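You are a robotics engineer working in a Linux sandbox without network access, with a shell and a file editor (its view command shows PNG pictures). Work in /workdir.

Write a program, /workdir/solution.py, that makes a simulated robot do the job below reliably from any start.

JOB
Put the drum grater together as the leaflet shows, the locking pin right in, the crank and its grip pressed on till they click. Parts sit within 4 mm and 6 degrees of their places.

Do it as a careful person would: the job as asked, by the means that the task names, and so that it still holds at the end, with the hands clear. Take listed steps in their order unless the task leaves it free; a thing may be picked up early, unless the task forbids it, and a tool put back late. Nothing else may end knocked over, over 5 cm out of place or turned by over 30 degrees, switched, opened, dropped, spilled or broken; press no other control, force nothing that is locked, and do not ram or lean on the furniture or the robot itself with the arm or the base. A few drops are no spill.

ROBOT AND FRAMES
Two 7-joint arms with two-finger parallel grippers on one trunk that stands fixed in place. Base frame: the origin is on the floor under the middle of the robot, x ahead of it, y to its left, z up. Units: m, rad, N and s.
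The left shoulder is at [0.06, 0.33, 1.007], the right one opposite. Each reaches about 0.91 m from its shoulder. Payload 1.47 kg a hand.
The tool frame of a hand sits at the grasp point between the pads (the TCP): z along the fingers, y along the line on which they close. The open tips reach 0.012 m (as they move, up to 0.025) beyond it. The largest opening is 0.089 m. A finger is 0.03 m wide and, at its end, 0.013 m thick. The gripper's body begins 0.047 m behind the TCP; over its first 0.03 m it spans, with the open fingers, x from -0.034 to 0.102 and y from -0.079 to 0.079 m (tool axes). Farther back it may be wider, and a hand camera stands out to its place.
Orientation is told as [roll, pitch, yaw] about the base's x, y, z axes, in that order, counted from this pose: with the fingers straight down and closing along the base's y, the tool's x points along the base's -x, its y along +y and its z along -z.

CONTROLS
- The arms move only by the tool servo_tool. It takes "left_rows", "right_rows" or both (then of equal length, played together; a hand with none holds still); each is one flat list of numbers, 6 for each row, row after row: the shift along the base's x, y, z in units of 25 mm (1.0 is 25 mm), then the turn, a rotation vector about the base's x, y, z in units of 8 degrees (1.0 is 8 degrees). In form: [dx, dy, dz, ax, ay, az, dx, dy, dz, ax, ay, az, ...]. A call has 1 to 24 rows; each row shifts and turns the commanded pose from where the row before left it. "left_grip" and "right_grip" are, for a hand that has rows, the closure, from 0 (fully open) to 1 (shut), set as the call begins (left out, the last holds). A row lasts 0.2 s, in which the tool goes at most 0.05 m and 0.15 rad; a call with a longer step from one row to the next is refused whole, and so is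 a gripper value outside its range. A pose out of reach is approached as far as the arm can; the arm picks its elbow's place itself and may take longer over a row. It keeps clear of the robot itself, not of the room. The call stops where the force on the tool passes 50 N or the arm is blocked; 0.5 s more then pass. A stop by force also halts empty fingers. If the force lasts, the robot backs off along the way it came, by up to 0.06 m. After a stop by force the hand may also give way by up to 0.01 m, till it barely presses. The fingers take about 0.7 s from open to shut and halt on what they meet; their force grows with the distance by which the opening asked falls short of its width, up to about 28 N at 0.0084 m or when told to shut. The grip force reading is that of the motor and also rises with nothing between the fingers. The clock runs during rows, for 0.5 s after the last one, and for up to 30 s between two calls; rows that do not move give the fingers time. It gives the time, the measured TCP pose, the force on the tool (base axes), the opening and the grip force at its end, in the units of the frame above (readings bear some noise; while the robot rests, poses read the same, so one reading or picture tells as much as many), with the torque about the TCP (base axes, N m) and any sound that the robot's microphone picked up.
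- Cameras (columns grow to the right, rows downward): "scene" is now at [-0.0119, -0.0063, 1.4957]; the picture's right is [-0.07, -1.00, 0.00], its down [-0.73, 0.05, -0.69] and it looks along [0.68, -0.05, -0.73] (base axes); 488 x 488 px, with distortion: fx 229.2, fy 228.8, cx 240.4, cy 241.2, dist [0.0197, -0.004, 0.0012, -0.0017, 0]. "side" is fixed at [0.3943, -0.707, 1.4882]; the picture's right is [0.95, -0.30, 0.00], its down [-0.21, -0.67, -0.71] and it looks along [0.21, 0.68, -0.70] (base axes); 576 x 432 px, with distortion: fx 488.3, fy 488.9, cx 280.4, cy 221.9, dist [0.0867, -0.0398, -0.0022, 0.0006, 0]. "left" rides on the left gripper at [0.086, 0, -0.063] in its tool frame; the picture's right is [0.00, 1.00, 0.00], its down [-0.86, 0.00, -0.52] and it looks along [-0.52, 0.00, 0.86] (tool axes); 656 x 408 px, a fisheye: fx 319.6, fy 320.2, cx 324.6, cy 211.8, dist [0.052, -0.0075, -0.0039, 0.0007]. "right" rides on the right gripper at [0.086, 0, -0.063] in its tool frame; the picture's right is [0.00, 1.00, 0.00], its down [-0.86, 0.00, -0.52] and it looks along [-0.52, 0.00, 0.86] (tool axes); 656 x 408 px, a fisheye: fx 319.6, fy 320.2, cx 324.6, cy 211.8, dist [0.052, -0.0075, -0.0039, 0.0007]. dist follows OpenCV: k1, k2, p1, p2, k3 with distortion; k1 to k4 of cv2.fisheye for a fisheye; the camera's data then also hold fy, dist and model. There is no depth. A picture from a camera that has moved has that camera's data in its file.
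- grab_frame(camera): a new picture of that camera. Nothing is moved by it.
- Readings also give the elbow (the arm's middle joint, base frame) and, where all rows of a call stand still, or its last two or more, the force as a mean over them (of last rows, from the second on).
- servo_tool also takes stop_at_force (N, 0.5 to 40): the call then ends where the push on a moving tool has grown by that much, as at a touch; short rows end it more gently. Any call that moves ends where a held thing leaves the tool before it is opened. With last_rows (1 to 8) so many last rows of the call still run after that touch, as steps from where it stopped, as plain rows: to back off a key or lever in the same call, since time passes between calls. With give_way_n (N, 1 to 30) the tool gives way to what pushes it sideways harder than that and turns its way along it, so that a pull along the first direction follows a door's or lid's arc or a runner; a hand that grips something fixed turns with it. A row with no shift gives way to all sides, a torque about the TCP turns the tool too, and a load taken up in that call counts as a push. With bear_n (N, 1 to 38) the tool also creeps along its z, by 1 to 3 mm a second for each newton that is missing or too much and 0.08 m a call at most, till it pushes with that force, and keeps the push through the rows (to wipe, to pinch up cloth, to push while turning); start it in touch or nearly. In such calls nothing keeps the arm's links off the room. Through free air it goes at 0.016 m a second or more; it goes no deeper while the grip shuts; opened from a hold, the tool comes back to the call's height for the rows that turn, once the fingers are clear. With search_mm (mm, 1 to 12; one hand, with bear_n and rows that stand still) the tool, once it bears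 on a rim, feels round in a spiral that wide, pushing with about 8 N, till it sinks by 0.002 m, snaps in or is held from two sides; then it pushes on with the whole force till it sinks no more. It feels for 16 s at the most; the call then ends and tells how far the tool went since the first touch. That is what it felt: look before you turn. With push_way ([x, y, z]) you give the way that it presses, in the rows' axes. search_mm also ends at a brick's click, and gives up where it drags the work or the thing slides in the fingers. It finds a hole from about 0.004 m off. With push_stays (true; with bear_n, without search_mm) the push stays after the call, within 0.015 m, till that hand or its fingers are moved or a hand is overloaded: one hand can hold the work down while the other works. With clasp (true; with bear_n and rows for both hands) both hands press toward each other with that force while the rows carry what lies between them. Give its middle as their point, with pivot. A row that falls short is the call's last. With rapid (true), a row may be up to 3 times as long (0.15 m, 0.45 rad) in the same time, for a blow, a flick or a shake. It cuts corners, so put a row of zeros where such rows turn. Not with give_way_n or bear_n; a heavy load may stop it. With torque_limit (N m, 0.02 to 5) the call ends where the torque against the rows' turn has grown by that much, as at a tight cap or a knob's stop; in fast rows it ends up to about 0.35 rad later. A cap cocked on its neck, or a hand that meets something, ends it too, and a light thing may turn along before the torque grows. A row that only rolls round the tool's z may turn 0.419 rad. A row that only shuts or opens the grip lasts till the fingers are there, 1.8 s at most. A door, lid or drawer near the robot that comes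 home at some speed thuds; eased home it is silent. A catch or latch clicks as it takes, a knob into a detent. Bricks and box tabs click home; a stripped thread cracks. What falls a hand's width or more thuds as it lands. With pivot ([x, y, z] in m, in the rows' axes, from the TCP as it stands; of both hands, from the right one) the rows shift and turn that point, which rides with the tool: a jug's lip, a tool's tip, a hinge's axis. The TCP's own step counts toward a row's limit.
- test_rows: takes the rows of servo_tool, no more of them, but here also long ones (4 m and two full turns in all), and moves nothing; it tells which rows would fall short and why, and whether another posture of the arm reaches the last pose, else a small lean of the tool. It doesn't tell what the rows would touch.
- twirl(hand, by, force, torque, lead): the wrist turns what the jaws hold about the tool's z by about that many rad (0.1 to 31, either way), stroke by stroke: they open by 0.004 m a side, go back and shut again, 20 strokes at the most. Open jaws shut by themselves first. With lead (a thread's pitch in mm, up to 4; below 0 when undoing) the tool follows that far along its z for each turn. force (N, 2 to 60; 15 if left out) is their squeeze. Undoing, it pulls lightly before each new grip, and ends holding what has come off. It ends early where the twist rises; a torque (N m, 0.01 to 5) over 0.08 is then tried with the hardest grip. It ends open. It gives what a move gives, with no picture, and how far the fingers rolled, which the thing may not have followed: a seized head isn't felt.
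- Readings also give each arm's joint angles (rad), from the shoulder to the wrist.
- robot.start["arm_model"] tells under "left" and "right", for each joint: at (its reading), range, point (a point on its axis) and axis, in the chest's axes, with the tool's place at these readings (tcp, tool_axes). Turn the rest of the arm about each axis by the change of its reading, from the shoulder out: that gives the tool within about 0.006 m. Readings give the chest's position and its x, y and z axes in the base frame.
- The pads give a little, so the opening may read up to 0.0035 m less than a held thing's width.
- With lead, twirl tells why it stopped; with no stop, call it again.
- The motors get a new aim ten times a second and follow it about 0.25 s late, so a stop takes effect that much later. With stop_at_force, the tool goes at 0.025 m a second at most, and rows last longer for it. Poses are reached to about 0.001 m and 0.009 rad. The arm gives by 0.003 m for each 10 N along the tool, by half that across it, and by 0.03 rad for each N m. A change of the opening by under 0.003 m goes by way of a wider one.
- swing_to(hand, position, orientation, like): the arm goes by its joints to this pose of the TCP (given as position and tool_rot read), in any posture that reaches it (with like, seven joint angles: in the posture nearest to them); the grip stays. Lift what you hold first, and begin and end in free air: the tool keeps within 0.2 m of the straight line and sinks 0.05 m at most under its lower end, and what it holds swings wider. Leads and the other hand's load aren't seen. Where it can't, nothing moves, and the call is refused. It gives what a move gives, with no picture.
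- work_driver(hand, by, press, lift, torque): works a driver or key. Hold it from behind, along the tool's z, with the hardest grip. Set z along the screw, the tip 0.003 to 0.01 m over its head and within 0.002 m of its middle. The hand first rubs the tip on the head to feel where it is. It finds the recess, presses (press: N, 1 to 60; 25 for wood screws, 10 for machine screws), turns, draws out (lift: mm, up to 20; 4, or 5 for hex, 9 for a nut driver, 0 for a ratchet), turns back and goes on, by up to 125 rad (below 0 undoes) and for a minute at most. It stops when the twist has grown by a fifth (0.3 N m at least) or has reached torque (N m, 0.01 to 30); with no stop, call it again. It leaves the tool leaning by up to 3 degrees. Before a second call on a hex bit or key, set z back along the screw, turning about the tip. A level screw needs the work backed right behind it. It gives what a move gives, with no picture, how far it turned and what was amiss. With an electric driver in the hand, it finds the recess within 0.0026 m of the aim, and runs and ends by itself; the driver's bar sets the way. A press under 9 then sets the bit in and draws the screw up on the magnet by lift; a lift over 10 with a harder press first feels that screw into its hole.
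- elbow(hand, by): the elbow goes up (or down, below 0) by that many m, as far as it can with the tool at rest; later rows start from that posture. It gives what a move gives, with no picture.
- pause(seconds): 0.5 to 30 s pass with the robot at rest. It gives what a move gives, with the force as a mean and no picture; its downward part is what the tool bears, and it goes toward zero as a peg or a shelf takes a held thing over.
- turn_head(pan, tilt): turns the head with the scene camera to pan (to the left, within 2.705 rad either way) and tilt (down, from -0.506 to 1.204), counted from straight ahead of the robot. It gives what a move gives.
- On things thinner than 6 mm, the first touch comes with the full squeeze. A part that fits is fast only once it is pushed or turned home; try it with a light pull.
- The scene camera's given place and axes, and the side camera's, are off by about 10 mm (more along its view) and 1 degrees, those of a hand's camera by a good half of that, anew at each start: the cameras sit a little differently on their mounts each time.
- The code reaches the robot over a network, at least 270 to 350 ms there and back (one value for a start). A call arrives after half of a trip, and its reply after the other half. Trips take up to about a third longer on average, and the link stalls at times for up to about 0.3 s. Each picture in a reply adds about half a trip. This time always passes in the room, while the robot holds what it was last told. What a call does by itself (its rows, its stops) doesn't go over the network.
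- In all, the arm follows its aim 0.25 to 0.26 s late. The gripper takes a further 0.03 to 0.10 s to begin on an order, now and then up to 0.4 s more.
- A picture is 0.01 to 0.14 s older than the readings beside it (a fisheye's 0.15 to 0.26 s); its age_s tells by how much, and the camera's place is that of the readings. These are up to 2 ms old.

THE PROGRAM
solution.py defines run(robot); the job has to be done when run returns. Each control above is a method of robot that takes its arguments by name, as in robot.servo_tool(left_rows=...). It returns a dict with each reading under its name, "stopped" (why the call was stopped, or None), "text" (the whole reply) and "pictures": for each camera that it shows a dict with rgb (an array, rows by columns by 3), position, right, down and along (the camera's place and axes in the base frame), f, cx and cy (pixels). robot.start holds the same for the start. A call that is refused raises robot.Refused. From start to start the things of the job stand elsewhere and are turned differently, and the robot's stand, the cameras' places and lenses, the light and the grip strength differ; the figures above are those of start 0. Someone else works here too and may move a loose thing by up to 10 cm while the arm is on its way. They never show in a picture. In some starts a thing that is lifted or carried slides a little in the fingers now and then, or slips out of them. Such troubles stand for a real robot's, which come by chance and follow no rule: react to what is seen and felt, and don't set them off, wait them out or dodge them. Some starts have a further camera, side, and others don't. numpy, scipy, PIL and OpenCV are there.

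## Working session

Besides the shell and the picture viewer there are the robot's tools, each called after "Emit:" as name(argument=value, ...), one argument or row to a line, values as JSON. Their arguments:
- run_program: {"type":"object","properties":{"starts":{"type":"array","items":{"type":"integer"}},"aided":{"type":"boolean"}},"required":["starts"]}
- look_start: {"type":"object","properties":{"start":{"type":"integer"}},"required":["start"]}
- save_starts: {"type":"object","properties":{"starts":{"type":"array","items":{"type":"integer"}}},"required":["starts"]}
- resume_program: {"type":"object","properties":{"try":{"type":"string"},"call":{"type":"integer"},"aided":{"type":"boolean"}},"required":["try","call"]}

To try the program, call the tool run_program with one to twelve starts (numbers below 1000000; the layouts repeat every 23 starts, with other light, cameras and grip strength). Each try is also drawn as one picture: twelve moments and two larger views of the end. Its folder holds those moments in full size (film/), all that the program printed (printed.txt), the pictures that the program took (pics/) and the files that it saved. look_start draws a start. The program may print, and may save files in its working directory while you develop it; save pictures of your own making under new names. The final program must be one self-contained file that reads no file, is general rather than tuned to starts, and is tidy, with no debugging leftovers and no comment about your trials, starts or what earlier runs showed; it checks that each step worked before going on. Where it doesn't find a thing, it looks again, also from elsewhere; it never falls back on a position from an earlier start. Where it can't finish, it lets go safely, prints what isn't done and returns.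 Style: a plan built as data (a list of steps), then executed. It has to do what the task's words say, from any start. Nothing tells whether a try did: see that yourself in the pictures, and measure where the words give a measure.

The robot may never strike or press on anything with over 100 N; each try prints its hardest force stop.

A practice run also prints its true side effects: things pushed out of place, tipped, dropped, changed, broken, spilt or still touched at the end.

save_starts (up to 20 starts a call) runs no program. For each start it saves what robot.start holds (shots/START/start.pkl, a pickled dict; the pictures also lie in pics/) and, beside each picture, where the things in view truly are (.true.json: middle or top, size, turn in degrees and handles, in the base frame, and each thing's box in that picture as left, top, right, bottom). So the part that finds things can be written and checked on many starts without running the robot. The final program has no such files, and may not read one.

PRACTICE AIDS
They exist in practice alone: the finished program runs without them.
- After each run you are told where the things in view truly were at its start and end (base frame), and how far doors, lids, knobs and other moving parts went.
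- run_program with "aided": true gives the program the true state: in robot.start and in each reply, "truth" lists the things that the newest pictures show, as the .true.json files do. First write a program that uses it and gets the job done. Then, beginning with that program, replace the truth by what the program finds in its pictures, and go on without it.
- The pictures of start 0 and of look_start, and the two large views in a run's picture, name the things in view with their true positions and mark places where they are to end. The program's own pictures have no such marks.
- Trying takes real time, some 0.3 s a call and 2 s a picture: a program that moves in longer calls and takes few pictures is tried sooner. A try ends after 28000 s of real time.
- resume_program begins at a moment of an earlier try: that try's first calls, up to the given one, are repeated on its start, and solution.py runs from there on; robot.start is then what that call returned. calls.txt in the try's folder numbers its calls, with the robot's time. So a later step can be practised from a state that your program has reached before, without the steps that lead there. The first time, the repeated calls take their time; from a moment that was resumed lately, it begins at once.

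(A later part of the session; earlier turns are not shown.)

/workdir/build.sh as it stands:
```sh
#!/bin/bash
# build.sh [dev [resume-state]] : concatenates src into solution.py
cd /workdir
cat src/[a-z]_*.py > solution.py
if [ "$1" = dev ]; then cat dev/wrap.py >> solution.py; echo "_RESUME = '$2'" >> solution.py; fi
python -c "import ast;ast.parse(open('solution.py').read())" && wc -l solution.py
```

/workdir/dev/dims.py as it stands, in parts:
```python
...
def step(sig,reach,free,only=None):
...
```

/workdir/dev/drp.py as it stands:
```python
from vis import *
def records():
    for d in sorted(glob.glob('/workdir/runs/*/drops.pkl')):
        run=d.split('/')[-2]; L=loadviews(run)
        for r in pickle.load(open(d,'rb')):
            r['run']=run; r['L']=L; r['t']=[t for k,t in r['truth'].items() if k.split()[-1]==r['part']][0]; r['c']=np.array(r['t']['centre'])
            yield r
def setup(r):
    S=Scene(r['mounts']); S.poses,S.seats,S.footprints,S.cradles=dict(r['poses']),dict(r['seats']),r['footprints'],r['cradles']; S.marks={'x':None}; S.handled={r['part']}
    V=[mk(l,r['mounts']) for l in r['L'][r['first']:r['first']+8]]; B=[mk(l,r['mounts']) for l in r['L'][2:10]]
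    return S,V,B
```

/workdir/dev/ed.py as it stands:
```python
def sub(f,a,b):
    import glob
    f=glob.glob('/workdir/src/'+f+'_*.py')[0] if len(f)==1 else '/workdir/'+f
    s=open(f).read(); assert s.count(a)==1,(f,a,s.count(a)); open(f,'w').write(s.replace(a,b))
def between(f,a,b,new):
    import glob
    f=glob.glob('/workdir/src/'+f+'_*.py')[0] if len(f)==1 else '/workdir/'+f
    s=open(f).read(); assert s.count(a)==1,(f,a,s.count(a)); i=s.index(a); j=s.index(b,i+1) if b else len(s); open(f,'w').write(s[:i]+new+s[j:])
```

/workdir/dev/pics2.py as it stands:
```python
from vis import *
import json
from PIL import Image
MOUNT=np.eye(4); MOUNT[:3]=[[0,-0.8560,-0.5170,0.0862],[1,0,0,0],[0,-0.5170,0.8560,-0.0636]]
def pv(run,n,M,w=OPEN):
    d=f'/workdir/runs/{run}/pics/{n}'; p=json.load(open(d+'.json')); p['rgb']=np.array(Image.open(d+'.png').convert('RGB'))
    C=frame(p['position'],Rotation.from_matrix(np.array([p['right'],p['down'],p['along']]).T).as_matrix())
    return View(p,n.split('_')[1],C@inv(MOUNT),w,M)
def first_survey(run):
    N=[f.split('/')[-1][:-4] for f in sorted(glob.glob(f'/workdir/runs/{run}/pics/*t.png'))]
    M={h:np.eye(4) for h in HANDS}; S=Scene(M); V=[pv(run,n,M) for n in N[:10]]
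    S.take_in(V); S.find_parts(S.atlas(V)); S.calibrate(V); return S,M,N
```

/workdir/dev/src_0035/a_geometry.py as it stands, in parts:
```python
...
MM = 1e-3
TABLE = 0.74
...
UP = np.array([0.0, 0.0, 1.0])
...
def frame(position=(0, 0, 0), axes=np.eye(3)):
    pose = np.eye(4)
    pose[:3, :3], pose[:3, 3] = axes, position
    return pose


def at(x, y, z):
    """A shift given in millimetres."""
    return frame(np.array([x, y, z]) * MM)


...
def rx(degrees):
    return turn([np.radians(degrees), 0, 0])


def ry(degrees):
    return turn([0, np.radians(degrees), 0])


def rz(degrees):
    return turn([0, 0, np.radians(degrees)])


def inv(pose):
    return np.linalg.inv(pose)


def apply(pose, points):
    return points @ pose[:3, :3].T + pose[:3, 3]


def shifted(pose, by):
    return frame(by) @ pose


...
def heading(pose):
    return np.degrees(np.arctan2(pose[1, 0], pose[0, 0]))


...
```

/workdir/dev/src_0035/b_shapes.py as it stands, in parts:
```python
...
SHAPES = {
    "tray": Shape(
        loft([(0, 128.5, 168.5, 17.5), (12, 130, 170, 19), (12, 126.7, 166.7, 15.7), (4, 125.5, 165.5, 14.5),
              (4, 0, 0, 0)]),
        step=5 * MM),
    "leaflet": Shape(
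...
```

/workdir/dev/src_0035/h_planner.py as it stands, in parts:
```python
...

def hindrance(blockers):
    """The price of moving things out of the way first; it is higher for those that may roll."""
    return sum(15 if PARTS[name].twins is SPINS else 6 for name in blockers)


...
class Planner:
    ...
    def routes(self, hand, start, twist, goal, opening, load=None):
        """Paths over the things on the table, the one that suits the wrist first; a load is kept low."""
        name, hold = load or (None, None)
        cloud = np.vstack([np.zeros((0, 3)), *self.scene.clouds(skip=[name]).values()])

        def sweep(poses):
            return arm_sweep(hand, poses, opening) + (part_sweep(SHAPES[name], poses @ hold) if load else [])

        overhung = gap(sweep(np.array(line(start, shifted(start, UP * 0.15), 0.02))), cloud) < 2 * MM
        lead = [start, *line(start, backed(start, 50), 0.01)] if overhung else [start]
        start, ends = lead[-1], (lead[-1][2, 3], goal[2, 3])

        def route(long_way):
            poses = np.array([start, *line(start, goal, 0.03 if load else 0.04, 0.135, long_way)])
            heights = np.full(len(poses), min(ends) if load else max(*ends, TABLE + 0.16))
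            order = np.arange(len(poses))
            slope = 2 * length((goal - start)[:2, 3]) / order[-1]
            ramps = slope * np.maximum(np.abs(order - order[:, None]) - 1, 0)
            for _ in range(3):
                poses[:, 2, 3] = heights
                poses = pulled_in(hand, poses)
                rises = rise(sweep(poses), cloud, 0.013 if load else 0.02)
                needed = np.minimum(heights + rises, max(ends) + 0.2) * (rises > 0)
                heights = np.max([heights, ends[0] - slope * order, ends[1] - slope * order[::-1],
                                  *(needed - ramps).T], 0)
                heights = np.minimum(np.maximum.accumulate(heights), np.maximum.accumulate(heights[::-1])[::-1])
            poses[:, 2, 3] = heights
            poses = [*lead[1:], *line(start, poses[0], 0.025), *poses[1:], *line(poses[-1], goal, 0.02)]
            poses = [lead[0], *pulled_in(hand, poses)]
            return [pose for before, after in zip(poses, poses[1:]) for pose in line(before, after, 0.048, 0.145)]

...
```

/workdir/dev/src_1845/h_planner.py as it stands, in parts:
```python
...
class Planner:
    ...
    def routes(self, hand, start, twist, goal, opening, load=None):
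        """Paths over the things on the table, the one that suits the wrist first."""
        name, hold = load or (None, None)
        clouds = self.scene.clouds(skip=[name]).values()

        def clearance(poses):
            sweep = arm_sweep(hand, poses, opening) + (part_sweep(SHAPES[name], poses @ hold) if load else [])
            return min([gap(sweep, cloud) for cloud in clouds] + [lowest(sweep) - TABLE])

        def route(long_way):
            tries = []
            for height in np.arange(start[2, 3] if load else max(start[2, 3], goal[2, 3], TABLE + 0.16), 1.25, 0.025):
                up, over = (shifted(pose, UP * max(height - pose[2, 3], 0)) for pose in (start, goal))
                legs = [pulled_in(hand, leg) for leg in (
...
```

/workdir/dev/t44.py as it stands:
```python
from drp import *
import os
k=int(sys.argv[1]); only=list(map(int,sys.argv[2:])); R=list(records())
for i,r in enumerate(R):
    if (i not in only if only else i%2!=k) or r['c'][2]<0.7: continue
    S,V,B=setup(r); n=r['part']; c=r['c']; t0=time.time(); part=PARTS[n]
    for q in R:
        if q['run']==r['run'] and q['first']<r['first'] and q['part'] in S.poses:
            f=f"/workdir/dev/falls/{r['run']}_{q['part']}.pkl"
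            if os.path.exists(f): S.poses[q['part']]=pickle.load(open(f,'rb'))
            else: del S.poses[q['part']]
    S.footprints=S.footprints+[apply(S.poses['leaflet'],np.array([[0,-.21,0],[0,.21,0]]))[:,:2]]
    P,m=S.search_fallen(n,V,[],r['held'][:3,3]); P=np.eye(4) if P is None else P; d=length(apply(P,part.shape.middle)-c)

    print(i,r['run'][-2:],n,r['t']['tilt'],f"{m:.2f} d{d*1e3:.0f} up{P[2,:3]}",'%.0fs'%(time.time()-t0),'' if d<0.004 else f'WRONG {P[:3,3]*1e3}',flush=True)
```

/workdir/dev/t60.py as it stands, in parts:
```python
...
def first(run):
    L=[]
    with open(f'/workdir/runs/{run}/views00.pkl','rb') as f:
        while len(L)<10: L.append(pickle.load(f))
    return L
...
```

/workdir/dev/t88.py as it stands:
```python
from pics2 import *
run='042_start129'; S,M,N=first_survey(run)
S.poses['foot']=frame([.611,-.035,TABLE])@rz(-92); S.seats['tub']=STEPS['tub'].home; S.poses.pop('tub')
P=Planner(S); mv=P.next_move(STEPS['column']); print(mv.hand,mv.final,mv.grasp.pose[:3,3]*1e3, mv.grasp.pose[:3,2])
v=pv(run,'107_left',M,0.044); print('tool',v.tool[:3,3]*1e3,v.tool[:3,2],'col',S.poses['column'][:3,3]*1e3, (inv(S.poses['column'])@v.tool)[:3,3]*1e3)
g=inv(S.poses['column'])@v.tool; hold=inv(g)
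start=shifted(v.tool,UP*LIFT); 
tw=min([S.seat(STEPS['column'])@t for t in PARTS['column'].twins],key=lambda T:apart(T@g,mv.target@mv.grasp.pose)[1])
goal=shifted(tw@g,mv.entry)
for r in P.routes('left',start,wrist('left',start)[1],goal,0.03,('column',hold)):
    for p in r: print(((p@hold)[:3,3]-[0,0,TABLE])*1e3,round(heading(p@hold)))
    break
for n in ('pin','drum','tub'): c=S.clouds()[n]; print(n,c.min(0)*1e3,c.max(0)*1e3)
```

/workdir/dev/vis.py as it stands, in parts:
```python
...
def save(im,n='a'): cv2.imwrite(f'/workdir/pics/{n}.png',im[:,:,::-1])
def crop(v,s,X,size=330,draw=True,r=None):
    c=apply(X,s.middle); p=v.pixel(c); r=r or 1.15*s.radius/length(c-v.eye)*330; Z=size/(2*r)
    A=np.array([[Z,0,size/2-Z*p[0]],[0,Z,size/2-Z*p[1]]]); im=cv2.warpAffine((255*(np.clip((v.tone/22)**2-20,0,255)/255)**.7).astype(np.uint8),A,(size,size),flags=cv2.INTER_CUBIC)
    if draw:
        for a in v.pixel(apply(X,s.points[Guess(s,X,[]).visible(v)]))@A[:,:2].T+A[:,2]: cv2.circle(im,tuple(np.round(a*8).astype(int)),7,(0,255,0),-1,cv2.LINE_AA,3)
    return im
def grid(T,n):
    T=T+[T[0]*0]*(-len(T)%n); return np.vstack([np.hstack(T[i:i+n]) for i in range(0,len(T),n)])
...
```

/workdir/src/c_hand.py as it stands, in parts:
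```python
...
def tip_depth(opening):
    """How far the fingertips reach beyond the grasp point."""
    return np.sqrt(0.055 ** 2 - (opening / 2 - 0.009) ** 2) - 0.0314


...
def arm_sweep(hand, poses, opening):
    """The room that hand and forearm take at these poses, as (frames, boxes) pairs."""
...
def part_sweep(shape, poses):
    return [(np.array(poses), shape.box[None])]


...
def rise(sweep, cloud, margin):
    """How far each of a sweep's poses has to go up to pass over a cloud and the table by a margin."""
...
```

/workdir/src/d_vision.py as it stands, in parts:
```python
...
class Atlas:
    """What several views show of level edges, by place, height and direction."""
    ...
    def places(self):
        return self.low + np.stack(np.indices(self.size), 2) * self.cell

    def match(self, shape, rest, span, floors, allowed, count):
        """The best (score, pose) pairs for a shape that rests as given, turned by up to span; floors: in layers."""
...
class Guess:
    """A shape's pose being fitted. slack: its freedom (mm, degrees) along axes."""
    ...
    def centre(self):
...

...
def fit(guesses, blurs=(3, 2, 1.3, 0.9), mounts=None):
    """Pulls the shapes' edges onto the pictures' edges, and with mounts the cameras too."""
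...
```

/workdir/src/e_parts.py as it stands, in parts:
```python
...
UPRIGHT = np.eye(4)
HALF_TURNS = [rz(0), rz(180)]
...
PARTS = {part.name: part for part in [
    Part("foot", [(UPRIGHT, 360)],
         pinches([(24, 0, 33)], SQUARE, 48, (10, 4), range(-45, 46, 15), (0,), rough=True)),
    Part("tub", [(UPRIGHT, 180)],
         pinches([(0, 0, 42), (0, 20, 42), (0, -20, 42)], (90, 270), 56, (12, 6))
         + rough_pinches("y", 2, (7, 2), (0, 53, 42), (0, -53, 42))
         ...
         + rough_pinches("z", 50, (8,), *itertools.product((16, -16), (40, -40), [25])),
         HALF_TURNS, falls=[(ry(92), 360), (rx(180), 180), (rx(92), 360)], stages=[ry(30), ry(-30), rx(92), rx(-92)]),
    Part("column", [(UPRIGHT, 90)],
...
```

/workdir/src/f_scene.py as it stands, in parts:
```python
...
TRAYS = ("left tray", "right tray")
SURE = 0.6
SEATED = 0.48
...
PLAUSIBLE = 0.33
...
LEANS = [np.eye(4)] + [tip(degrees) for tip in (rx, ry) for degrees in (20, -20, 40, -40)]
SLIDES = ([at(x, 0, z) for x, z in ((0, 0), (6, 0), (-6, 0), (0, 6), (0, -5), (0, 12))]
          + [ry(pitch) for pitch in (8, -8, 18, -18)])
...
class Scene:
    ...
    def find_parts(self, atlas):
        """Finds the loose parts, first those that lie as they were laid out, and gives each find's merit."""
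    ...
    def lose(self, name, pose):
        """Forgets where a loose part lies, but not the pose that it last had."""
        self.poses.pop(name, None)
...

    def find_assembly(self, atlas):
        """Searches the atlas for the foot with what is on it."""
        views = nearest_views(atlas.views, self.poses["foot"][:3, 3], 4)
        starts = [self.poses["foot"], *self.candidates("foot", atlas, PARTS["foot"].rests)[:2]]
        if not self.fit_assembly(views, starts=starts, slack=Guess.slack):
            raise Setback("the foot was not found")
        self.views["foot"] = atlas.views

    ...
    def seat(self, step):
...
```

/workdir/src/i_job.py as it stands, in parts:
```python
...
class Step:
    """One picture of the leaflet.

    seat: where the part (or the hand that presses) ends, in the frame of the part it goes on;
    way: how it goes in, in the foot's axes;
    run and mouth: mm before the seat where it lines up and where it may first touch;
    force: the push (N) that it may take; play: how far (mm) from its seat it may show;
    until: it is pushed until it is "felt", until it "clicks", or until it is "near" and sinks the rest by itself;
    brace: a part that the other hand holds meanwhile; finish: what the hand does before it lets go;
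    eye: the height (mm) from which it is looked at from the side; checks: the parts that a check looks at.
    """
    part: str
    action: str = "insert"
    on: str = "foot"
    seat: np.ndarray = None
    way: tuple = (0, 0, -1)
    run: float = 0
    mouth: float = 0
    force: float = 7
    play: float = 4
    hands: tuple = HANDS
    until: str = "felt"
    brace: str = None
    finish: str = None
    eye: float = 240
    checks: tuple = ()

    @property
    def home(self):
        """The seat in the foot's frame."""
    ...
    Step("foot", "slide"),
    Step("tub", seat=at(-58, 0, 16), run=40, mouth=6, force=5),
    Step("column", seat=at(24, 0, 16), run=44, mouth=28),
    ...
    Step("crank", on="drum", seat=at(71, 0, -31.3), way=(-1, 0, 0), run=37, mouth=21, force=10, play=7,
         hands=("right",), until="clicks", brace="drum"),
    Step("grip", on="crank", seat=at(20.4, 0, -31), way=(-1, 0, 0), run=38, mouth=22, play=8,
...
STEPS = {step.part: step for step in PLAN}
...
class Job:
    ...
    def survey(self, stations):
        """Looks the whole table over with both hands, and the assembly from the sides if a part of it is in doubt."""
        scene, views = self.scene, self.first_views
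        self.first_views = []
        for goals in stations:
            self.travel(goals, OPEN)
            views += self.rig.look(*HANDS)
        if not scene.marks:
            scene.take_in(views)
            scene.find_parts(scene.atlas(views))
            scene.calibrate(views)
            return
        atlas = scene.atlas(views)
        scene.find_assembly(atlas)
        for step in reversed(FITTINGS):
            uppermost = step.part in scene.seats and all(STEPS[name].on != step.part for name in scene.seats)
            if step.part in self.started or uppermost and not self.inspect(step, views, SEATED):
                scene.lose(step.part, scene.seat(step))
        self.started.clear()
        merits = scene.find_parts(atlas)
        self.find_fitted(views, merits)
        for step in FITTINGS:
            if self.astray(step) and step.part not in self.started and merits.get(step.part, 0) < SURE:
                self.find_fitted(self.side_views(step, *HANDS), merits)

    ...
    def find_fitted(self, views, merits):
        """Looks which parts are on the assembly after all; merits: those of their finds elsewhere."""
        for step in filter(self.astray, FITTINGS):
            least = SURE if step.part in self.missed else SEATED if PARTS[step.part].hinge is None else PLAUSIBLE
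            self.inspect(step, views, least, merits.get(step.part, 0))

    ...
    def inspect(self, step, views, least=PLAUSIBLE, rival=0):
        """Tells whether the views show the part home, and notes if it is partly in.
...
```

```bash
cd /workdir/dev && python - <<'E'
from ed import *
sub('f','''    def find_assembly(self, atlas):''','''    def find_trays(self, views):
        """Searches again for a tray that no longer lies where it was."""
        for name in TRAYS:
            before = self.poses[name]
            still = Guess(SHAPES["tray"], before, views)
            fit([still], (2, 1.3, 1))
            if still.score < SURE:
                atlas = Atlas(views, before[:2, 3] - 0.15, before[:2, 3] + 0.15, 5 * MM)
                _, pose = atlas.match(SHAPES["tray"], before @ frame(-before[:3, 3] @ before[:3, :3]) @ rz(-45), 90,
                                      np.zeros(atlas.size, int), True, 1)[0]
                moved = replace(still, pose=pose)
                fit([moved], (8, 6, 4, 3, 2, 1.3, 1))
                self.poses[name] = max(still, moved, key=lambda guess: guess.score).pose

    def find_assembly(self, atlas):''')
sub('f','''before @ frame(-before[:3, 3] @ before[:3, :3]) @ rz(-45), 90,
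                                      np.zeros(atlas.size, int), True, 1)[0]''','''UPRIGHT, 180, np.zeros(atlas.size, int), True, 1)[0]''')
sub('i','''        atlas = scene.atlas(views)
        scene.find_assembly(atlas)''','''        atlas = scene.atlas(views)
        scene.find_trays(views)
        scene.find_assembly(atlas)''')
sub('i','uppermost and not self.inspect(step, views, SEATED):','uppermost and not self.inspect(step, views, max(step.proof, SEATED)):')
sub('i','''            least = SURE if step.part in self.missed else SEATED if PARTS[step.part].hinge is None else PLAUSIBLE
            self.inspect(step, views, least, merits.get(step.part, 0))''','''            self.inspect(step, views, SURE if step.part in self.missed else step.proof, merits.get(step.part, 0))''')
sub('i','''    force: the push (N) that it may take; play: how far (mm) from its seat it may show;
''','''    force: the push (N) that it may take; play: how far (mm) from its seat it may show;
    proof: the merit that it takes to be believed there after a setback;
''')
sub('i','''    play: float = 4
''','''    play: float = 4
    proof: float = SEATED
''')
sub('i','run=40, mouth=6, force=5),','run=40, mouth=6, force=5, proof=0.56),')
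sub('i','''         hands=("right",), until="clicks", brace="drum"),''','''         proof=PLAUSIBLE, hands=("right",), until="clicks", brace="drum"),''')
E
grep -n "cradles" ../src/*.py
cat > t89.py <<'E'
from pics2 import *
run='042_start129'; S,M,N=first_survey(run); S.poses['foot']=frame([.611,-.035,TABLE])@rz(-92); S.seats['tub']=STEPS['tub'].home; S.poses.pop('tub'); S.poses.pop('column')
V=[pv(run,n,M) for n in N if 117<=int(n[:3])<=150]; side=[pv(run,n,M) for n in N if 164<=int(n[:3])<=187]
t0=time.time(); S.find_trays(V); print([(S.poses[t][:2,3]*1e3,heading(S.poses[t])) for t in TRAYS],time.time()-t0)
atlas=S.atlas(V); S.find_assembly(atlas); S.seats.pop('tub'); S.handled|={'tub','column'}; S.lose('tub',S.seat(STEPS['tub'])); S.lose('column',frame([.6,0,.8]))
m=S.find_parts(atlas); T=[]
for n in m: 
    print(n,round(m[n],2),apply(S.poses[n],SHAPES[n].middle)*1e3 if n in S.poses else None,np.round(S.poses[n][2,:3],2).tolist() if n in S.poses else '')
for n in ('tub','column'):
    for v in (side[1],side[2],V[2],V[3]): T.append(crop(v,SHAPES[n],S.poses[n],400,r=130))
print(time.time()-t0); save(grid(T,4))
E
export OMP_NUM_THREADS=1 OPENBLAS_NUM_THREADS=1; python t89.py
```

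```text
../src/f_scene.py:50:        self.cradles = []
../src/f_scene.py:118:        self.cradles = [self.poses[name][:2, 3] for name in ("drum", "grip") if name in self.poses]
../src/h_planner.py:143:        room = cKDTree(np.vstack(taken + scene.cradles)).query(places)[0] - spread.max()
[(array([687.2, 203.9]), np.float64(5.646579056945744)), (array([ 660.2, -351.8]), np.float64(99.86171766940939))] 5.450046539306641
housing 0.66 [ 783.4 -411.3  804. ] [0.0, -0.0, 1.0]
drum 0.76 [627.5 242.3 767.4] [-0.0, -0.0, 1.0]
crank 0.81 [ 560.9 -331.4  755.7] [-0.0, 1.0, -0.0]
grip 0.75 [ 556.6 -430.8  755.7] [0.0, 0.0, 1.0]
hopper 0.77 [825.  -75.2 757. ] [-0.0, -0.0, 1.0]
pusher 0.81 [497.7 -83.9 781. ] [0.0, -0.0, 1.0]
pin 0.56 [554.9 142.5 747.8] [-0.0, 0.0, 1.0]
column 0.48 [457.4 282.3 755. ] [-1.0, -0.0, -0.0]
tub 0.48 [605.8  82.3 779.6] [-0.96, -0.19, -0.2]
152.77717852592468
```

```bash
cd /workdir/dev && python - <<'E'
from ed import *
between('f','''    def find_trays(self, views):''','''    def find_assembly(self, atlas):''','''    def find_trays(self, views):
        """Searches again for a tray that no longer lies where it was."""
        for name in TRAYS:
            still = Guess(SHAPES["tray"], self.poses[name], views)
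            fit([still], (2, 1.3, 1))
            if still.score < SURE:
                atlas = Atlas(views, still.centre[:2] - 0.35, still.centre[:2] + 0.35, 5 * MM)
                near = np.linalg.norm(atlas.places() - still.centre[:2], axis=2) < 0.15
                moved = replace(still, pose=atlas.match(still.shape, UPRIGHT, 180, 0 * near, near, 1)[0][1])
                fit([moved], (8, 6, 4, 3, 2, 1.3, 1))
                self.poses[name] = max(still, moved, key=lambda guess: guess.score).pose

''')
E
export OMP_NUM_THREADS=1 OPENBLAS_NUM_THREADS=1; python t89.py
```

```text
[(array([645.4, 236.8]), np.float64(97.08955516399814)), (array([ 660.2, -351.8]), np.float64(99.86171766940939))] 5.125037908554077
housing 0.66 [ 783.4 -411.3  804. ] [0.0, -0.0, 1.0]
pin 0.74 [555.9 142.6 751.8] [0.0, 0.0, 1.0]
drum 0.76 [627.5 242.3 767.4] [-0.0, -0.0, 1.0]
crank 0.81 [ 560.9 -331.4  755.7] [-0.0, 1.0, -0.0]
grip 0.75 [ 556.6 -430.8  755.7] [0.0, 0.0, 1.0]
hopper 0.77 [825.  -75.2 757. ] [-0.0, -0.0, 1.0]
pusher 0.81 [497.7 -83.9 781. ] [0.0, -0.0, 1.0]
column 0.62 [611.7  -2.3 786.9] [-0.94, -0.03, 0.33]
tub 0.52 [611.8  26.7 785. ] [-0.98, 0.01, -0.22]
121.41091442108154
```

View /workdir/pics/a.png

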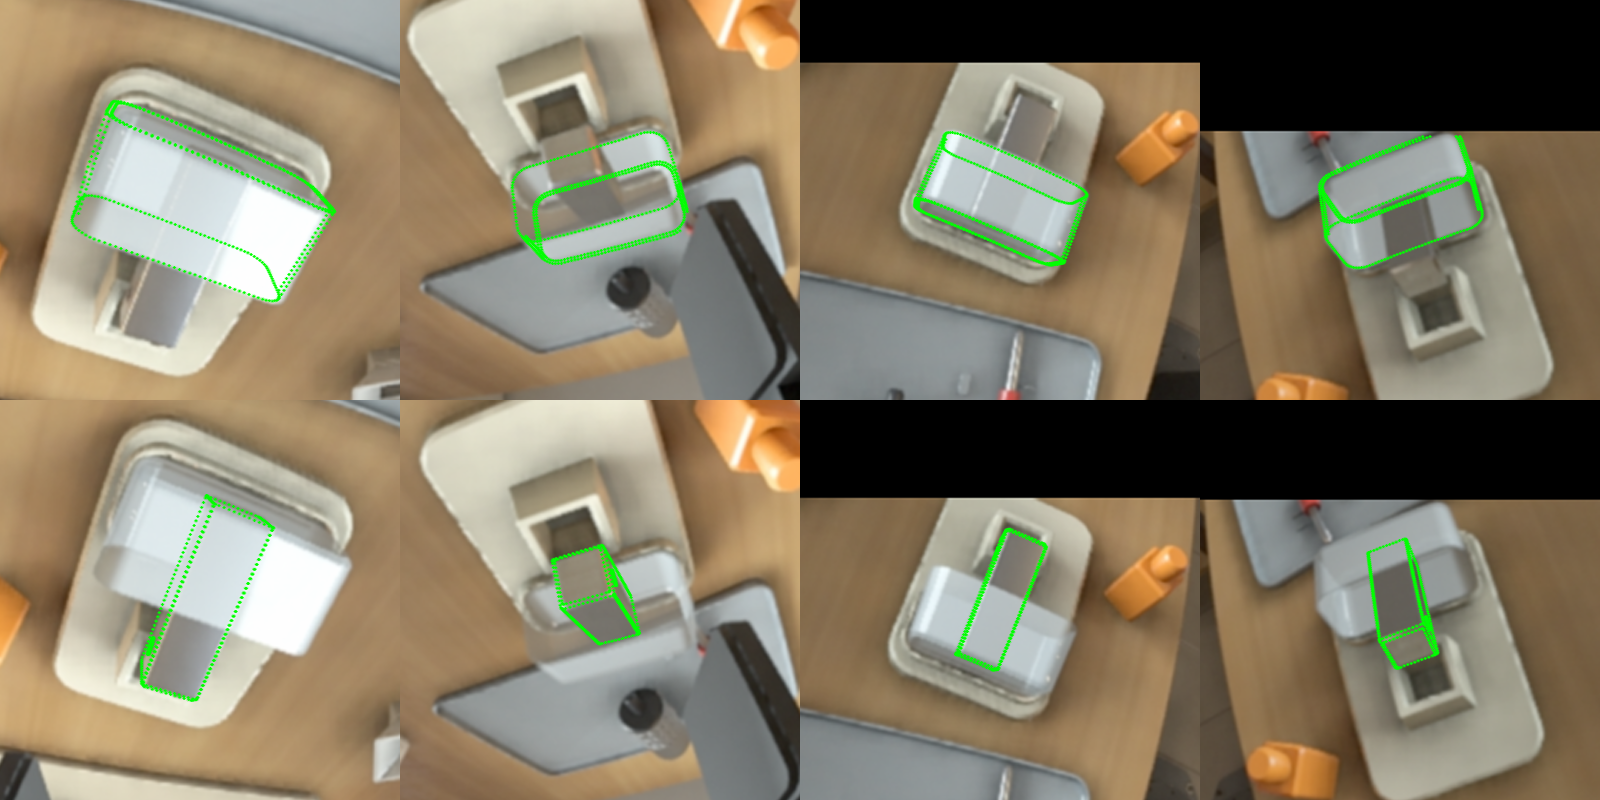

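```bash
cd /workdir/dev && python - <<'E'
from ed import *
sub('e','''         HALF_TURNS, falls=[(ry(92), 360), (rx(180), 180), (rx(92), 360)], stages=[ry(30), ry(-30), rx(92), rx(-92)]),''',
'''         HALF_TURNS, [at(0, 0, 50) @ rx(180)], [(ry(92), 360), (rx(180), 180), (rx(92), 360)],
         stages=[ry(30), ry(-30), rx(92), rx(-92)]),''')
sub('f','((0, 0), (6, 0), (-6, 0), (0, 6), (0, -5), (0, 12))]','((0, 0), (6, 0), (-6, 0), (0, 6), (0, -5), (0, 12), (0, 20))]')
sub('h','''def hindrance(blockers):''','''def sag(name, hold, opening):
    """How far a held part can slide down between the pads and still be held."""
    cloud = apply(hold, SHAPES[name].cloud)
    touched = (np.abs(cloud[:, 0]) < 0.015) & (np.abs(cloud[:, 1]) > opening / 2 - 2 * MM)
    return min(0.03, (tip_depth(opening) - cloud[touched, 2]).max(initial=0))


def hindrance(blockers):''')
sub('h','''        """Paths over the things on the table, the one that suits the wrist first; a load is kept low."""
''','''        """Paths over the things on the table, the one that suits the wrist first.

        A load is kept low, but so that it clears everything even if it slides down in the fingers.
        """
''')
sub('h','''        def sweep(poses):
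            return arm_sweep(hand, poses, opening) + (part_sweep(SHAPES[name], poses @ hold) if load else [])
''','''        def sweep(poses, drop=0):
            held = [part_sweep(SHAPES[name], shifted(poses @ hold, -UP * by)) for by in {0, drop} if load]
            return sum(held, arm_sweep(hand, poses, opening))
''')
sub('h','''        start, ends = lead[-1], (lead[-1][2, 3], goal[2, 3])
''','''        start, ends = lead[-1], (lead[-1][2, 3], goal[2, 3])
        margin, drop = (0.013, max(sag(name, hold, opening) - 9 * MM, 0)) if load else (0.02, 0)
''')
sub('h','rises = rise(sweep(poses), cloud, 0.013 if load else 0.02)','rises = rise(sweep(poses, drop), cloud, margin)')
E
cat >> t88.py <<'E'
for n,p in PARTS.items():
    if n!='foot': print(n,sorted({round(sag(n,inv(g.pose),g.width-1*MM)*1e3) for g in p.grasps if g.cost<1.5 and not g.rough and (g.pose[2,2]<-.8 or n=='crank')}))
E
export OMP_NUM_THREADS=1 OPENBLAS_NUM_THREADS=1; (python t89.py > /tmp/a0 2>&1 & python t88.py >/tmp/a1 2>&1; wait); cat /tmp/a0 /tmp/a1
```

```text
[(array([645.4, 236.8]), np.float64(97.08955516399814)), (array([ 660.2, -351.8]), np.float64(99.86171766940939))] 5.866287708282471
housing 0.66 [ 783.4 -411.3  804. ] [0.0, -0.0, 1.0]
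pin 0.74 [555.9 142.6 751.8] [0.0, 0.0, 1.0]
drum 0.76 [627.5 242.3 767.4] [-0.0, -0.0, 1.0]
crank 0.81 [ 560.9 -331.4  755.7] [-0.0, 1.0, -0.0]
grip 0.75 [ 556.6 -430.8  755.7] [0.0, 0.0, 1.0]
hopper 0.77 [825.  -75.2 757. ] [-0.0, -0.0, 1.0]
pusher 0.81 [497.7 -83.9 781. ] [0.0, -0.0, 1.0]
column 0.62 [611.7  -2.3 786.9] [-0.94, -0.03, 0.33]
tub 0.51 [611.7  26.7 785. ] [-0.98, 0.01, -0.22]
136.3147325515747
left True [ 0.   2.7 90.9] [-0.  -0.3 -1. ]
tool [570.1 321.8 834.2] [ 0.3  0.1 -1. ] col [573.2 323.7 744. ] [-1.2  3.4 90.2]
[573.7 324.4  34. ] 102
[575.9 294.1  34. ] 101
[578.8 264.5  49.8] 100
[581.6 235.1  49.8] 99
[584.5 205.6  49.8] 97
[587.3 176.2  49.8] 96
[590.1 146.7  49.8] 95
[593.  117.3  49.9] 94
[594.4 102.7  75. ] 94
[595.8  87.9 100. ] 93
[598.7  58.4 100. ] 92
[601.6  29.  100. ] 91
[604.4  -0.5 100. ] 90
[607.3 -29.9 100. ] 89
[610.2 -59.4 100. ] 88
[610.1 -58.4  86.7] 88
[610.1 -58.2  73.4] 88
[610.1 -58.   60. ] 88
pin [517.6 208.3 744. ] [597.6 224.6 759.6]
drum [609.8 230.7 744. ] [657.6 366.  790.8]
tub [558.1  -6.6 756. ] [667.9  52.6 806. ]
tub [14, 18, 20, 22, 23, 24, 28, 29, 30]
column [17, 20, 23, 26, 29, 30]
housing [10, 14, 15, 17, 18, 19, 22, 23, 24, 27, 28, 29]
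pin [7, 10, 11]
drum [19, 20, 21, 23, 25, 30]
crank [13, 14, 18, 19]
grip [8, 9, 10]
hopper [11, 14, 15, 16, 19, 20, 25]
pusher [9, 10, 11, 12, 13, 14, 15, 16, 17, 18]
```

```bash
cd /workdir/dev && export OMP_NUM_THREADS=1 OPENBLAS_NUM_THREADS=1; (timeout 560 python t44.py 0 > /tmp/a0 2>&1 & timeout 560 python t44.py 1 >/tmp/a1 2>&1; wait); cat /tmp/a0 /tmp/a1 | sort -n
```

```text
0 71 tub 5 0.67 d1 up[ 0.  -0.1  1. ] 52s 
1 71 housing 97 0.75 d1 up[ 0.   1.  -0.1] 29s 
2 71 pin 105 0.72 d1 up[ 0.2 -0.   1. ] 17s 
3 71 drum 90 0.70 d1 up[0. 0. 1.] 9s 
4 71 crank 90 0.76 d1 up[ 0.  1. -0.] 12s 
5 71 grip 90 0.44 d1 up[-0. -0.  1.] 22s 
6 71 hopper 86 0.78 d1 up[-0.   1.   0.1] 51s 
7 71 pusher 0 0.77 d1 up[ 0. -0.  1.] 8s 
8 72 pin 90 0.66 d1 up[ 0. -0.  1.] 26s 
9 72 drum 90 0.72 d1 up[0. 0. 1.] 9s 
10 72 crank 11 0.73 d1 up[1.  0.  0.2] 18s 
11 72 grip 117 0.70 d1 up[-0.5 -0.   0.9] 28s 
12 72 hopper 0 0.76 d1 up[0. 0. 1.] 14s 
13 72 pusher 90 0.71 d0 up[-1.  0.  0.] 11s 
14 73 tub 20 0.69 d1 up[0.3 0.2 0.9] 61s 
15 73 column 0 0.73 d1 up[ 0. -0.  1.] 11s 
16 73 housing 90 0.74 d1 up[ 1. -0.  0.] 24s 
17 73 pin 117 0.51 d20 up[-0. -0.  1.] 26s WRONG [507.6   8.8 747.8]
18 73 drum 90 0.76 d1 up[0. 0. 1.] 9s 
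19 73 crank 11 0.60 d1 up[ 1.  -0.   0.2] 51s 
20 73 grip 90 0.72 d1 up[-0. -0.  1.] 8s 
21 73 hopper 0 0.75 d0 up[ 0. -0.  1.] 16s 
22 73 pusher 89 0.74 d2 up[-1. -0.  0.] 21s 
23 74 pin 83 0.75 d2 up[-0.1  0.   1. ] 21s 
24 74 drum 90 0.70 d1 up[0. 0. 1.] 7s 
25 74 crank 128 0.69 d2 up[-0.6 -0.8 -0.1] 38s 
26 74 grip 90 0.76 d1 up[ 0.1 -0.   1. ] 6s 
27 74 hopper 0 0.71 d0 up[ 0. -0.  1.] 9s 
28 74 pusher 90 0.70 d1 up[-1.  0. -0.] 25s 
29 75 tub 5 0.67 d1 up[-0.   0.1  1. ] 42s 
30 75 column 83 0.77 d1 up[-1.  -0.   0.1] 26s 
31 75 housing 82 0.69 d1 up[-1.   0.1  0.1] 54s 
32 75 pin 107 0.70 d2 up[ 0.3 -0.   1. ] 17s 
33 75 drum 90 0.71 d1 up[ 0. -0.  1.] 9s 
34 75 crank 7 0.71 d1 up[ 1.  -0.  -0.1] 40s 
36 75 pusher 90 0.73 d2 up[-1. -0.  0.] 9s 
37 76 tub 77 0.64 d1 up[-1.   0.1  0.2] 44s 
38 76 column 90 0.80 d1 up[-0.  1.  0.] 9s 
40 76 drum 84 0.74 d0 up[0.1 0.  1. ] 27s 
41 76 grip 90 0.76 d2 up[-0.  0.  1.] 7s 
```

```bash
cd /workdir && cp -r src dev/src_0400 && ./build.sh && awk 'length>120{print FILENAME": "FNR}' solution.py; python -m pyflakes solution.py 2>&1 | head; python -c "import solution" && cp solution.py dev/solution_0400.py
```

```text
2327 solution.py
python3.13: No module named pyflakes
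```

Emit:
run_program(
  starts=[131,132,133,134,152],
)

```text
start 131: the program ran to its end; ended at 807 s after 356 calls; force stops 0; side effects: grater crank is still touched; picture: runs/043_start131/film.png
truly, at the start (base frame, m): grater foot middle [0.717, 0.124, 0.762], turned 12.0 degrees; catch tub middle [0.724, 0.412, 0.769], turned -175.0 degrees; grater column middle [0.501, 0.118, 0.788], turned -63.0 degrees; grater housing middle [0.729, -0.045, 0.8], turned -24.0 degrees; locking pin middle [0.527, 0.334, 0.752], turned -90.0 degrees; grater drum middle [0.605, 0.414, 0.767], turned 89.0 degrees; feed hopper middle [0.606, -0.293, 0.761], turned 102.0 degrees; food pusher middle [0.695, -0.283, 0.785], turned -50.0 degrees; grater crank middle [0.483, -0.205, 0.756], turned 2.0 degrees; crank grip middle [0.465, -0.303, 0.756], turned 92.0 degrees; crank tray middle [0.579, -0.239, 0.746], turned -88.0 degrees; drum tray middle [0.62, 0.408, 0.746], turned -90.0 degrees
truly, at the end (base frame, m): grater foot middle [0.556, 0.026, 0.762], turned -85.0 degrees; catch tub middle [0.55, 0.084, 0.781], turned 95.0 degrees; grater column middle [0.558, 0.001, 0.804], turned -85.0 degrees; grater housing middle [0.557, 0.001, 0.88], turned -85.0 degrees; locking pin middle [0.54, -0.002, 0.835], turned -84.0 degrees; grater drum middle [0.557, 0.003, 0.885], turned -148.0 degrees; feed hopper middle [0.582, -0.304, 0.761], turned 105.0 degrees; food pusher middle [0.67, -0.29, 0.785], turned -48.0 degrees; grater crank middle [0.43, -0.289, 0.757], turned 0.0 degrees; crank grip middle [0.439, -0.32, 0.756], turned 137.0 degrees; crank tray middle [0.549, -0.251, 0.746], turned -86.0 degrees; drum tray middle [0.62, 0.409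, 0.746], turned -90.0 degrees
Setback with the crank: the crank would not go in
Setback with the crank: the right hand did not arrive: None
Setback with the crank: the right hand did not arrive: None
Setback with the crank: the right hand did not arrive: None
Setback with the crank: the right hand did not arrive: None
Setback with the crank: the right hand did not arrive: None
Could not clear the hands: the right hand did not arrive: None
Not done: crank, grip, drum right in, pin right in, hopper, pusher, crank straight down, look at the top, look at the sides

start 132: the program ran to its end; ended at 829 s after 388 calls; force stops 0; side effects: none; picture: runs/043_start132/film.png
truly, at the start (base frame, m): grater foot middle [0.519, 0.04, 0.762], turned -169.0 degrees; catch tub middle [0.731, 0.124, 0.765], turned 138.0 degrees; grater column middle [0.403, 0.413, 0.788], turned -2.0 degrees; grater housing middle [0.759, -0.155, 0.804], turned -170.0 degrees; locking pin middle [0.495, 0.273, 0.752], turned -91.0 degrees; grater drum middle [0.574, 0.352, 0.767], turned 83.0 degrees; feed hopper middle [0.754, -0.02, 0.757], turned 110.0 degrees; food pusher middle [0.411, -0.107, 0.781], turned 122.0 degrees; grater crank middle [0.523, -0.2, 0.756], turned 2.0 degrees; crank grip middle [0.506, -0.297, 0.756], turned 99.0 degrees; crank tray middle [0.619, -0.232, 0.746], turned -88.0 degrees; drum tray middle [0.589, 0.347, 0.746], turned -91.0 degrees; grater leaflet middle [0.948, 0.025, 0.873], turned -96.0 degrees
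truly, at the end (base frame, m): grater foot middle [0.52, 0.04, 0.762], turned -92.0 degrees; catch tub middle [0.522, 0.097, 0.781], turned 88.0 degrees; grater column middle [0.518, 0.015, 0.804], turned -92.0 degrees; grater housing middle [0.519, 0.016, 0.88], turned -92.0 degrees; locking pin middle [0.503, 0.016, 0.835], turned -88.0 degrees; grater drum middle [0.519, 0.018, 0.885], turned 178.0 degrees; feed hopper middle [0.519, 0.015, 0.944], turned 88.0 degrees; food pusher middle [0.518, 0.016, 0.949], turned 88.0 degrees; grater crank middle [0.517, -0.053, 0.854], turned -170.0 degrees; crank grip middle [0.516, -0.074, 0.823], turned -2.0 degrees; drum tray middle [0.589, 0.346, 0.746], turned -91.0 degrees; crank tray middle [0.621, -0.232, 0.746], turned -87.0 degrees
The grater is put together.

start 133: the program ran to its end; ended at 699 s after 346 calls; force stops 0; side effects: none; picture: runs/043_start133/film.png
truly, at the start (base frame, m): grater foot middle [0.474, -0.067, 0.762], turned -89.0 degrees; catch tub middle [0.766, -0.009, 0.765], turned -63.0 degrees; grater column middle [0.544, 0.081, 0.788], turned -92.0 degrees; grater housing middle [0.603, -0.198, 0.8], turned 70.0 degrees; locking pin middle [0.515, 0.153, 0.752], turned -87.0 degrees; grater drum middle [0.587, 0.238, 0.767], turned 88.0 degrees; feed hopper middle [0.772, -0.149, 0.757], turned 122.0 degrees; food pusher middle [0.628, -0.323, 0.785], turned -132.0 degrees; grater crank middle [0.501, -0.327, 0.756], turned 0.0 degrees; crank grip middle [0.48, -0.424, 0.756], turned 89.0 degrees; crank tray middle [0.595, -0.364, 0.746], turned -90.0 degrees; drum tray middle [0.603, 0.234, 0.746], turned -87.0 degrees; grater leaflet middle [0.958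, -0.146, 0.873], turned -88.0 degrees
truly, at the end (base frame, m): grater foot middle [0.474, -0.067, 0.762], turned -89.0 degrees; catch tub middle [0.474, -0.01, 0.781], turned -89.0 degrees; grater column middle [0.474, -0.091, 0.804], turned -89.0 degrees; grater housing middle [0.474, -0.091, 0.88], turned -89.0 degrees; locking pin middle [0.458, -0.092, 0.835], turned -88.0 degrees; grater drum middle [0.474, -0.089, 0.885], turned -179.0 degrees; feed hopper middle [0.474, -0.092, 0.944], turned 91.0 degrees; food pusher middle [0.475, -0.091, 0.949], turned -89.0 degrees; grater crank middle [0.474, -0.16, 0.854], turned -174.0 degrees; crank grip middle [0.473, -0.181, 0.823], turned -179.0 degrees; crank tray middle [0.595, -0.364, 0.746], turned -90.0 degrees; drum tray middle [0.602, 0.233, 0.746], turned -87.0 degrees
The grater is put together.

start 134: the program ran to its end; ended at 692 s after 341 calls; force stops 0; side effects: none; picture: runs/043_start134/film.png
truly, at the start (base frame, m): grater foot middle [0.601, -0.088, 0.762], turned -102.0 degrees; catch tub middle [0.745, 0.263, 0.769], turned -173.0 degrees; grater column middle [0.476, -0.088, 0.788], turned 4.0 degrees; grater housing middle [0.785, -0.34, 0.804], turned -75.0 degrees; locking pin middle [0.588, 0.107, 0.752], turned -80.0 degrees; grater drum middle [0.651, 0.199, 0.767], turned 98.0 degrees; feed hopper middle [0.797, -0.161, 0.757], turned -2.0 degrees; food pusher middle [0.626, -0.268, 0.781], turned -148.0 degrees; grater crank middle [0.57, -0.403, 0.756], turned 0.0 degrees; crank grip middle [0.548, -0.5, 0.756], turned 95.0 degrees; crank tray middle [0.663, -0.441, 0.746], turned -90.0 degrees
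truly, at the end (base frame, m): grater foot middle [0.601, -0.088, 0.762], turned -102.0 degrees; catch tub middle [0.614, -0.032, 0.781], turned -102.0 degrees; grater column middle [0.595, -0.112, 0.804], turned 78.0 degrees; grater housing middle [0.596, -0.111, 0.88], turned -103.0 degrees; locking pin middle [0.58, -0.108, 0.835], turned -103.0 degrees; grater drum middle [0.596, -0.11, 0.885], turned 167.0 degrees; feed hopper middle [0.596, -0.112, 0.944], turned 77.0 degrees; food pusher middle [0.597, -0.112, 0.949], turned -103.0 degrees; grater crank middle [0.582, -0.179, 0.854], turned -12.0 degrees; crank grip middle [0.578, -0.199, 0.823], turned -13.0 degrees; crank tray middle [0.665, -0.44, 0.746], turned -90.0 degrees; drum tray middle [0.667, 0.198, 0.746], turned -81.0 degrees; processor work bowl middle [0.1, 0.61, 0.961], turned -90.0 degrees
The grater is put together.

start 152: the program ran to its end; ended at 899 s after 434 calls; force stops 0; side effects: none; picture: runs/043_start152/film.png
truly, at the start (base frame, m): grater foot middle [0.669, -0.046, 0.762], turned -80.0 degrees; catch tub middle [0.718, 0.12, 0.765], turned 80.0 degrees; grater column middle [0.574, 0.324, 0.792], turned 101.0 degrees; grater housing middle [0.783, -0.41, 0.804], turned 62.0 degrees; locking pin middle [0.559, 0.217, 0.752], turned -89.0 degrees; grater drum middle [0.635, 0.298, 0.767], turned 59.0 degrees; feed hopper middle [0.825, -0.074, 0.757], turned 34.0 degrees; food pusher middle [0.498, -0.084, 0.781], turned 61.0 degrees; grater crank middle [0.561, -0.331, 0.756], turned 10.0 degrees; crank grip middle [0.557, -0.43, 0.756], turned 104.0 degrees; crank tray middle [0.66, -0.351, 0.746], turned -80.0 degrees; drum tray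 middle [0.65, 0.293, 0.746], turned -89.0 degrees
truly, at the end (base frame, m): grater foot middle [0.607, -0.033, 0.762], turned -91.0 degrees; catch tub middle [0.607, 0.024, 0.781], turned 89.0 degrees; grater column middle [0.606, -0.058, 0.804], turned 89.0 degrees; grater housing middle [0.606, -0.057, 0.88], turned -91.0 degrees; locking pin middle [0.59, -0.057, 0.835], turned -92.0 degrees; grater drum middle [0.607, -0.055, 0.885], turned 179.0 degrees; feed hopper middle [0.606, -0.057, 0.944], turned 88.0 degrees; food pusher middle [0.605, -0.057, 0.949], turned 88.0 degrees; grater crank middle [0.605, -0.126, 0.854], turned -129.0 degrees; crank grip middle [0.604, -0.146, 0.823], turned -2.0 degrees; crank tray middle [0.66, -0.351, 0.746], turned -80.0 degrees; drum tray middle [0.65, 0.293, 0.746], turned -89.0 degrees
Setback with the housing: the part slipped in the right hand
The grater is put together.
```

```bash
cd /workdir; ls runs/043_start131/pics/*t.png | xargs -n1 basename | sed 's/.png//' | tr '\n' ' '; echo; sed -n 195,360p runs/043_start131/calls.txt | awk '{printf "%s:%s:%s ", $1,$2,substr($4,1,5)}'
```

```text
000_left 000_right 007_left 008_right 014_left 015_right 022_left 023_right 031_left 032_right 039_left 043_left 050_left 060_left 067_left 077_left 085_left 089_left 097_left 105_left 109_left 113_left 119_left 130_left 139_right 143_right 150_right 158_right 166_left 169_left 178_left 190_left 196_left 199_left 208_left 217_left 226_right 229_right 240_left 245_right 248_right 251_right 287_right 290_right 294_right 330_right 333_right 336_right 
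195:414.7:servo 196:416.0:pause 197:416.3:grab_ 198:418.0:servo 199:419.4:servo 200:419.9:test_ 201:422.5:servo 202:424.3:servo 203:425.5:elbow 204:426.1:test_ 205:430.1:servo 206:431.4:pause 207:431.7:grab_ 208:436.0:servo 209:437.7:servo 210:439.5:servo 211:440.8:pause 212:441.1:grab_ 213:444.3:servo 214:445.6:pause 215:445.9:grab_ 216:447.7:servo 217:448.9:pause 218:449.3:grab_ 219:451.1:servo 220:452.5:servo 221:453.7:servo 222:459.4:servo 223:460.6:servo 224:461.8:servo 225:467.4:servo 226:468.9:servo 227:470.1:servo 228:475.9:servo 229:477.4:servo 230:478.7:servo 231:484.2:servo 232:485.4:servo 233:486.6:servo 234:492.3:servo 235:494.0:servo 236:495.2:servo 237:500.9:servo 238:502.1:servo 239:503.3:servo 240:508.9:servo 241:510.4:servo 242:511.5:servo 243:517.1:servo 244:518.5:servo 245:519.7:servo 246:525.3:servo 247:527.0:servo 248:528.1:servo 249:530.8:servo 250:532.0:pause 251:532.3:grab_ 252:534.5:servo 253:535.8:pause 254:536.1:grab_ 255:538.1:servo 256:539.4:pause 257:539.7:grab_ 258:541.4:servo 259:543.4:servo 260:544.6:servo 261:550.2:servo 262:553.2:servo 263:554.5:servo 264:560.1:servo 265:563.4:servo 266:564.8:servo 267:570.4:servo 268:573.4:servo 269:574.6:servo 270:580.2:servo 271:583.4:servo 272:584.6:servo 273:590.2:servo 274:592.7:servo 275:593.9:servo 276:599.8:servo 277:603.3:servo 278:604.6:servo 279:610.2:servo 280:613.6:servo 281:614.8:servo 282:620.5:servo 283:624.0:servo 284:625.5:servo 285:631.1:servo 286:634.3:servo 287:635.5:servo 288:638.0:servo 289:639.4:pause 290:639.7:grab_ 291:641.7:servo 292:643.0:pause 293:643.3:grab_ 294:645.3:servo 295:646.6:pause 296:646.9:grab_ 297:648.7:servo 298:650.3:servo 299:651.6:servo 300:657.2:servo 301:662.8:servo 302:664.2:servo 303:665.4:servo 304:671.0:servo 305:676.6:servo 306:678.1:servo 307:679.4:servo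 308:685.0:servo 309:690.5:servo 310:691.7:servo 311:692.9:servo 312:698.5:servo 313:704.1:servo 314:705.5:servo 315:706.8:servo 316:712.4:servo 317:718.1:servo 318:719.3:servo 319:720.5:servo 320:726.1:servo 321:731.7:servo 322:732.9:servo 323:738.5:servo 324:744.1:servo 325:745.3:servo 326:746.6:servo 327:752.2:servo 328:757.8:servo 329:759.0:servo 330:764.5:servo 331:770.1:servo 332:771.3:servo 333:772.5:servo 334:775.1:servo 335:776.3:servo 336:778.5:servo 337:779.1:test_ 338:783.1:servo 339:784.2:elbow 340:784.7:test_ 341:789.0:servo 342:790.1:elbow 343:790.5:test_ 344:792.5:servo 345:793.6:elbow 346:794.0:test_ 347:795.9:servo 348:797.0:elbow 349:797.4:test_ 350:799.4:servo 351:800.5:elbow 352:800.9:test_ 353:802.9:servo 354:804.0:elbow 355:804.4:test_ 356:806.4:servo 
```

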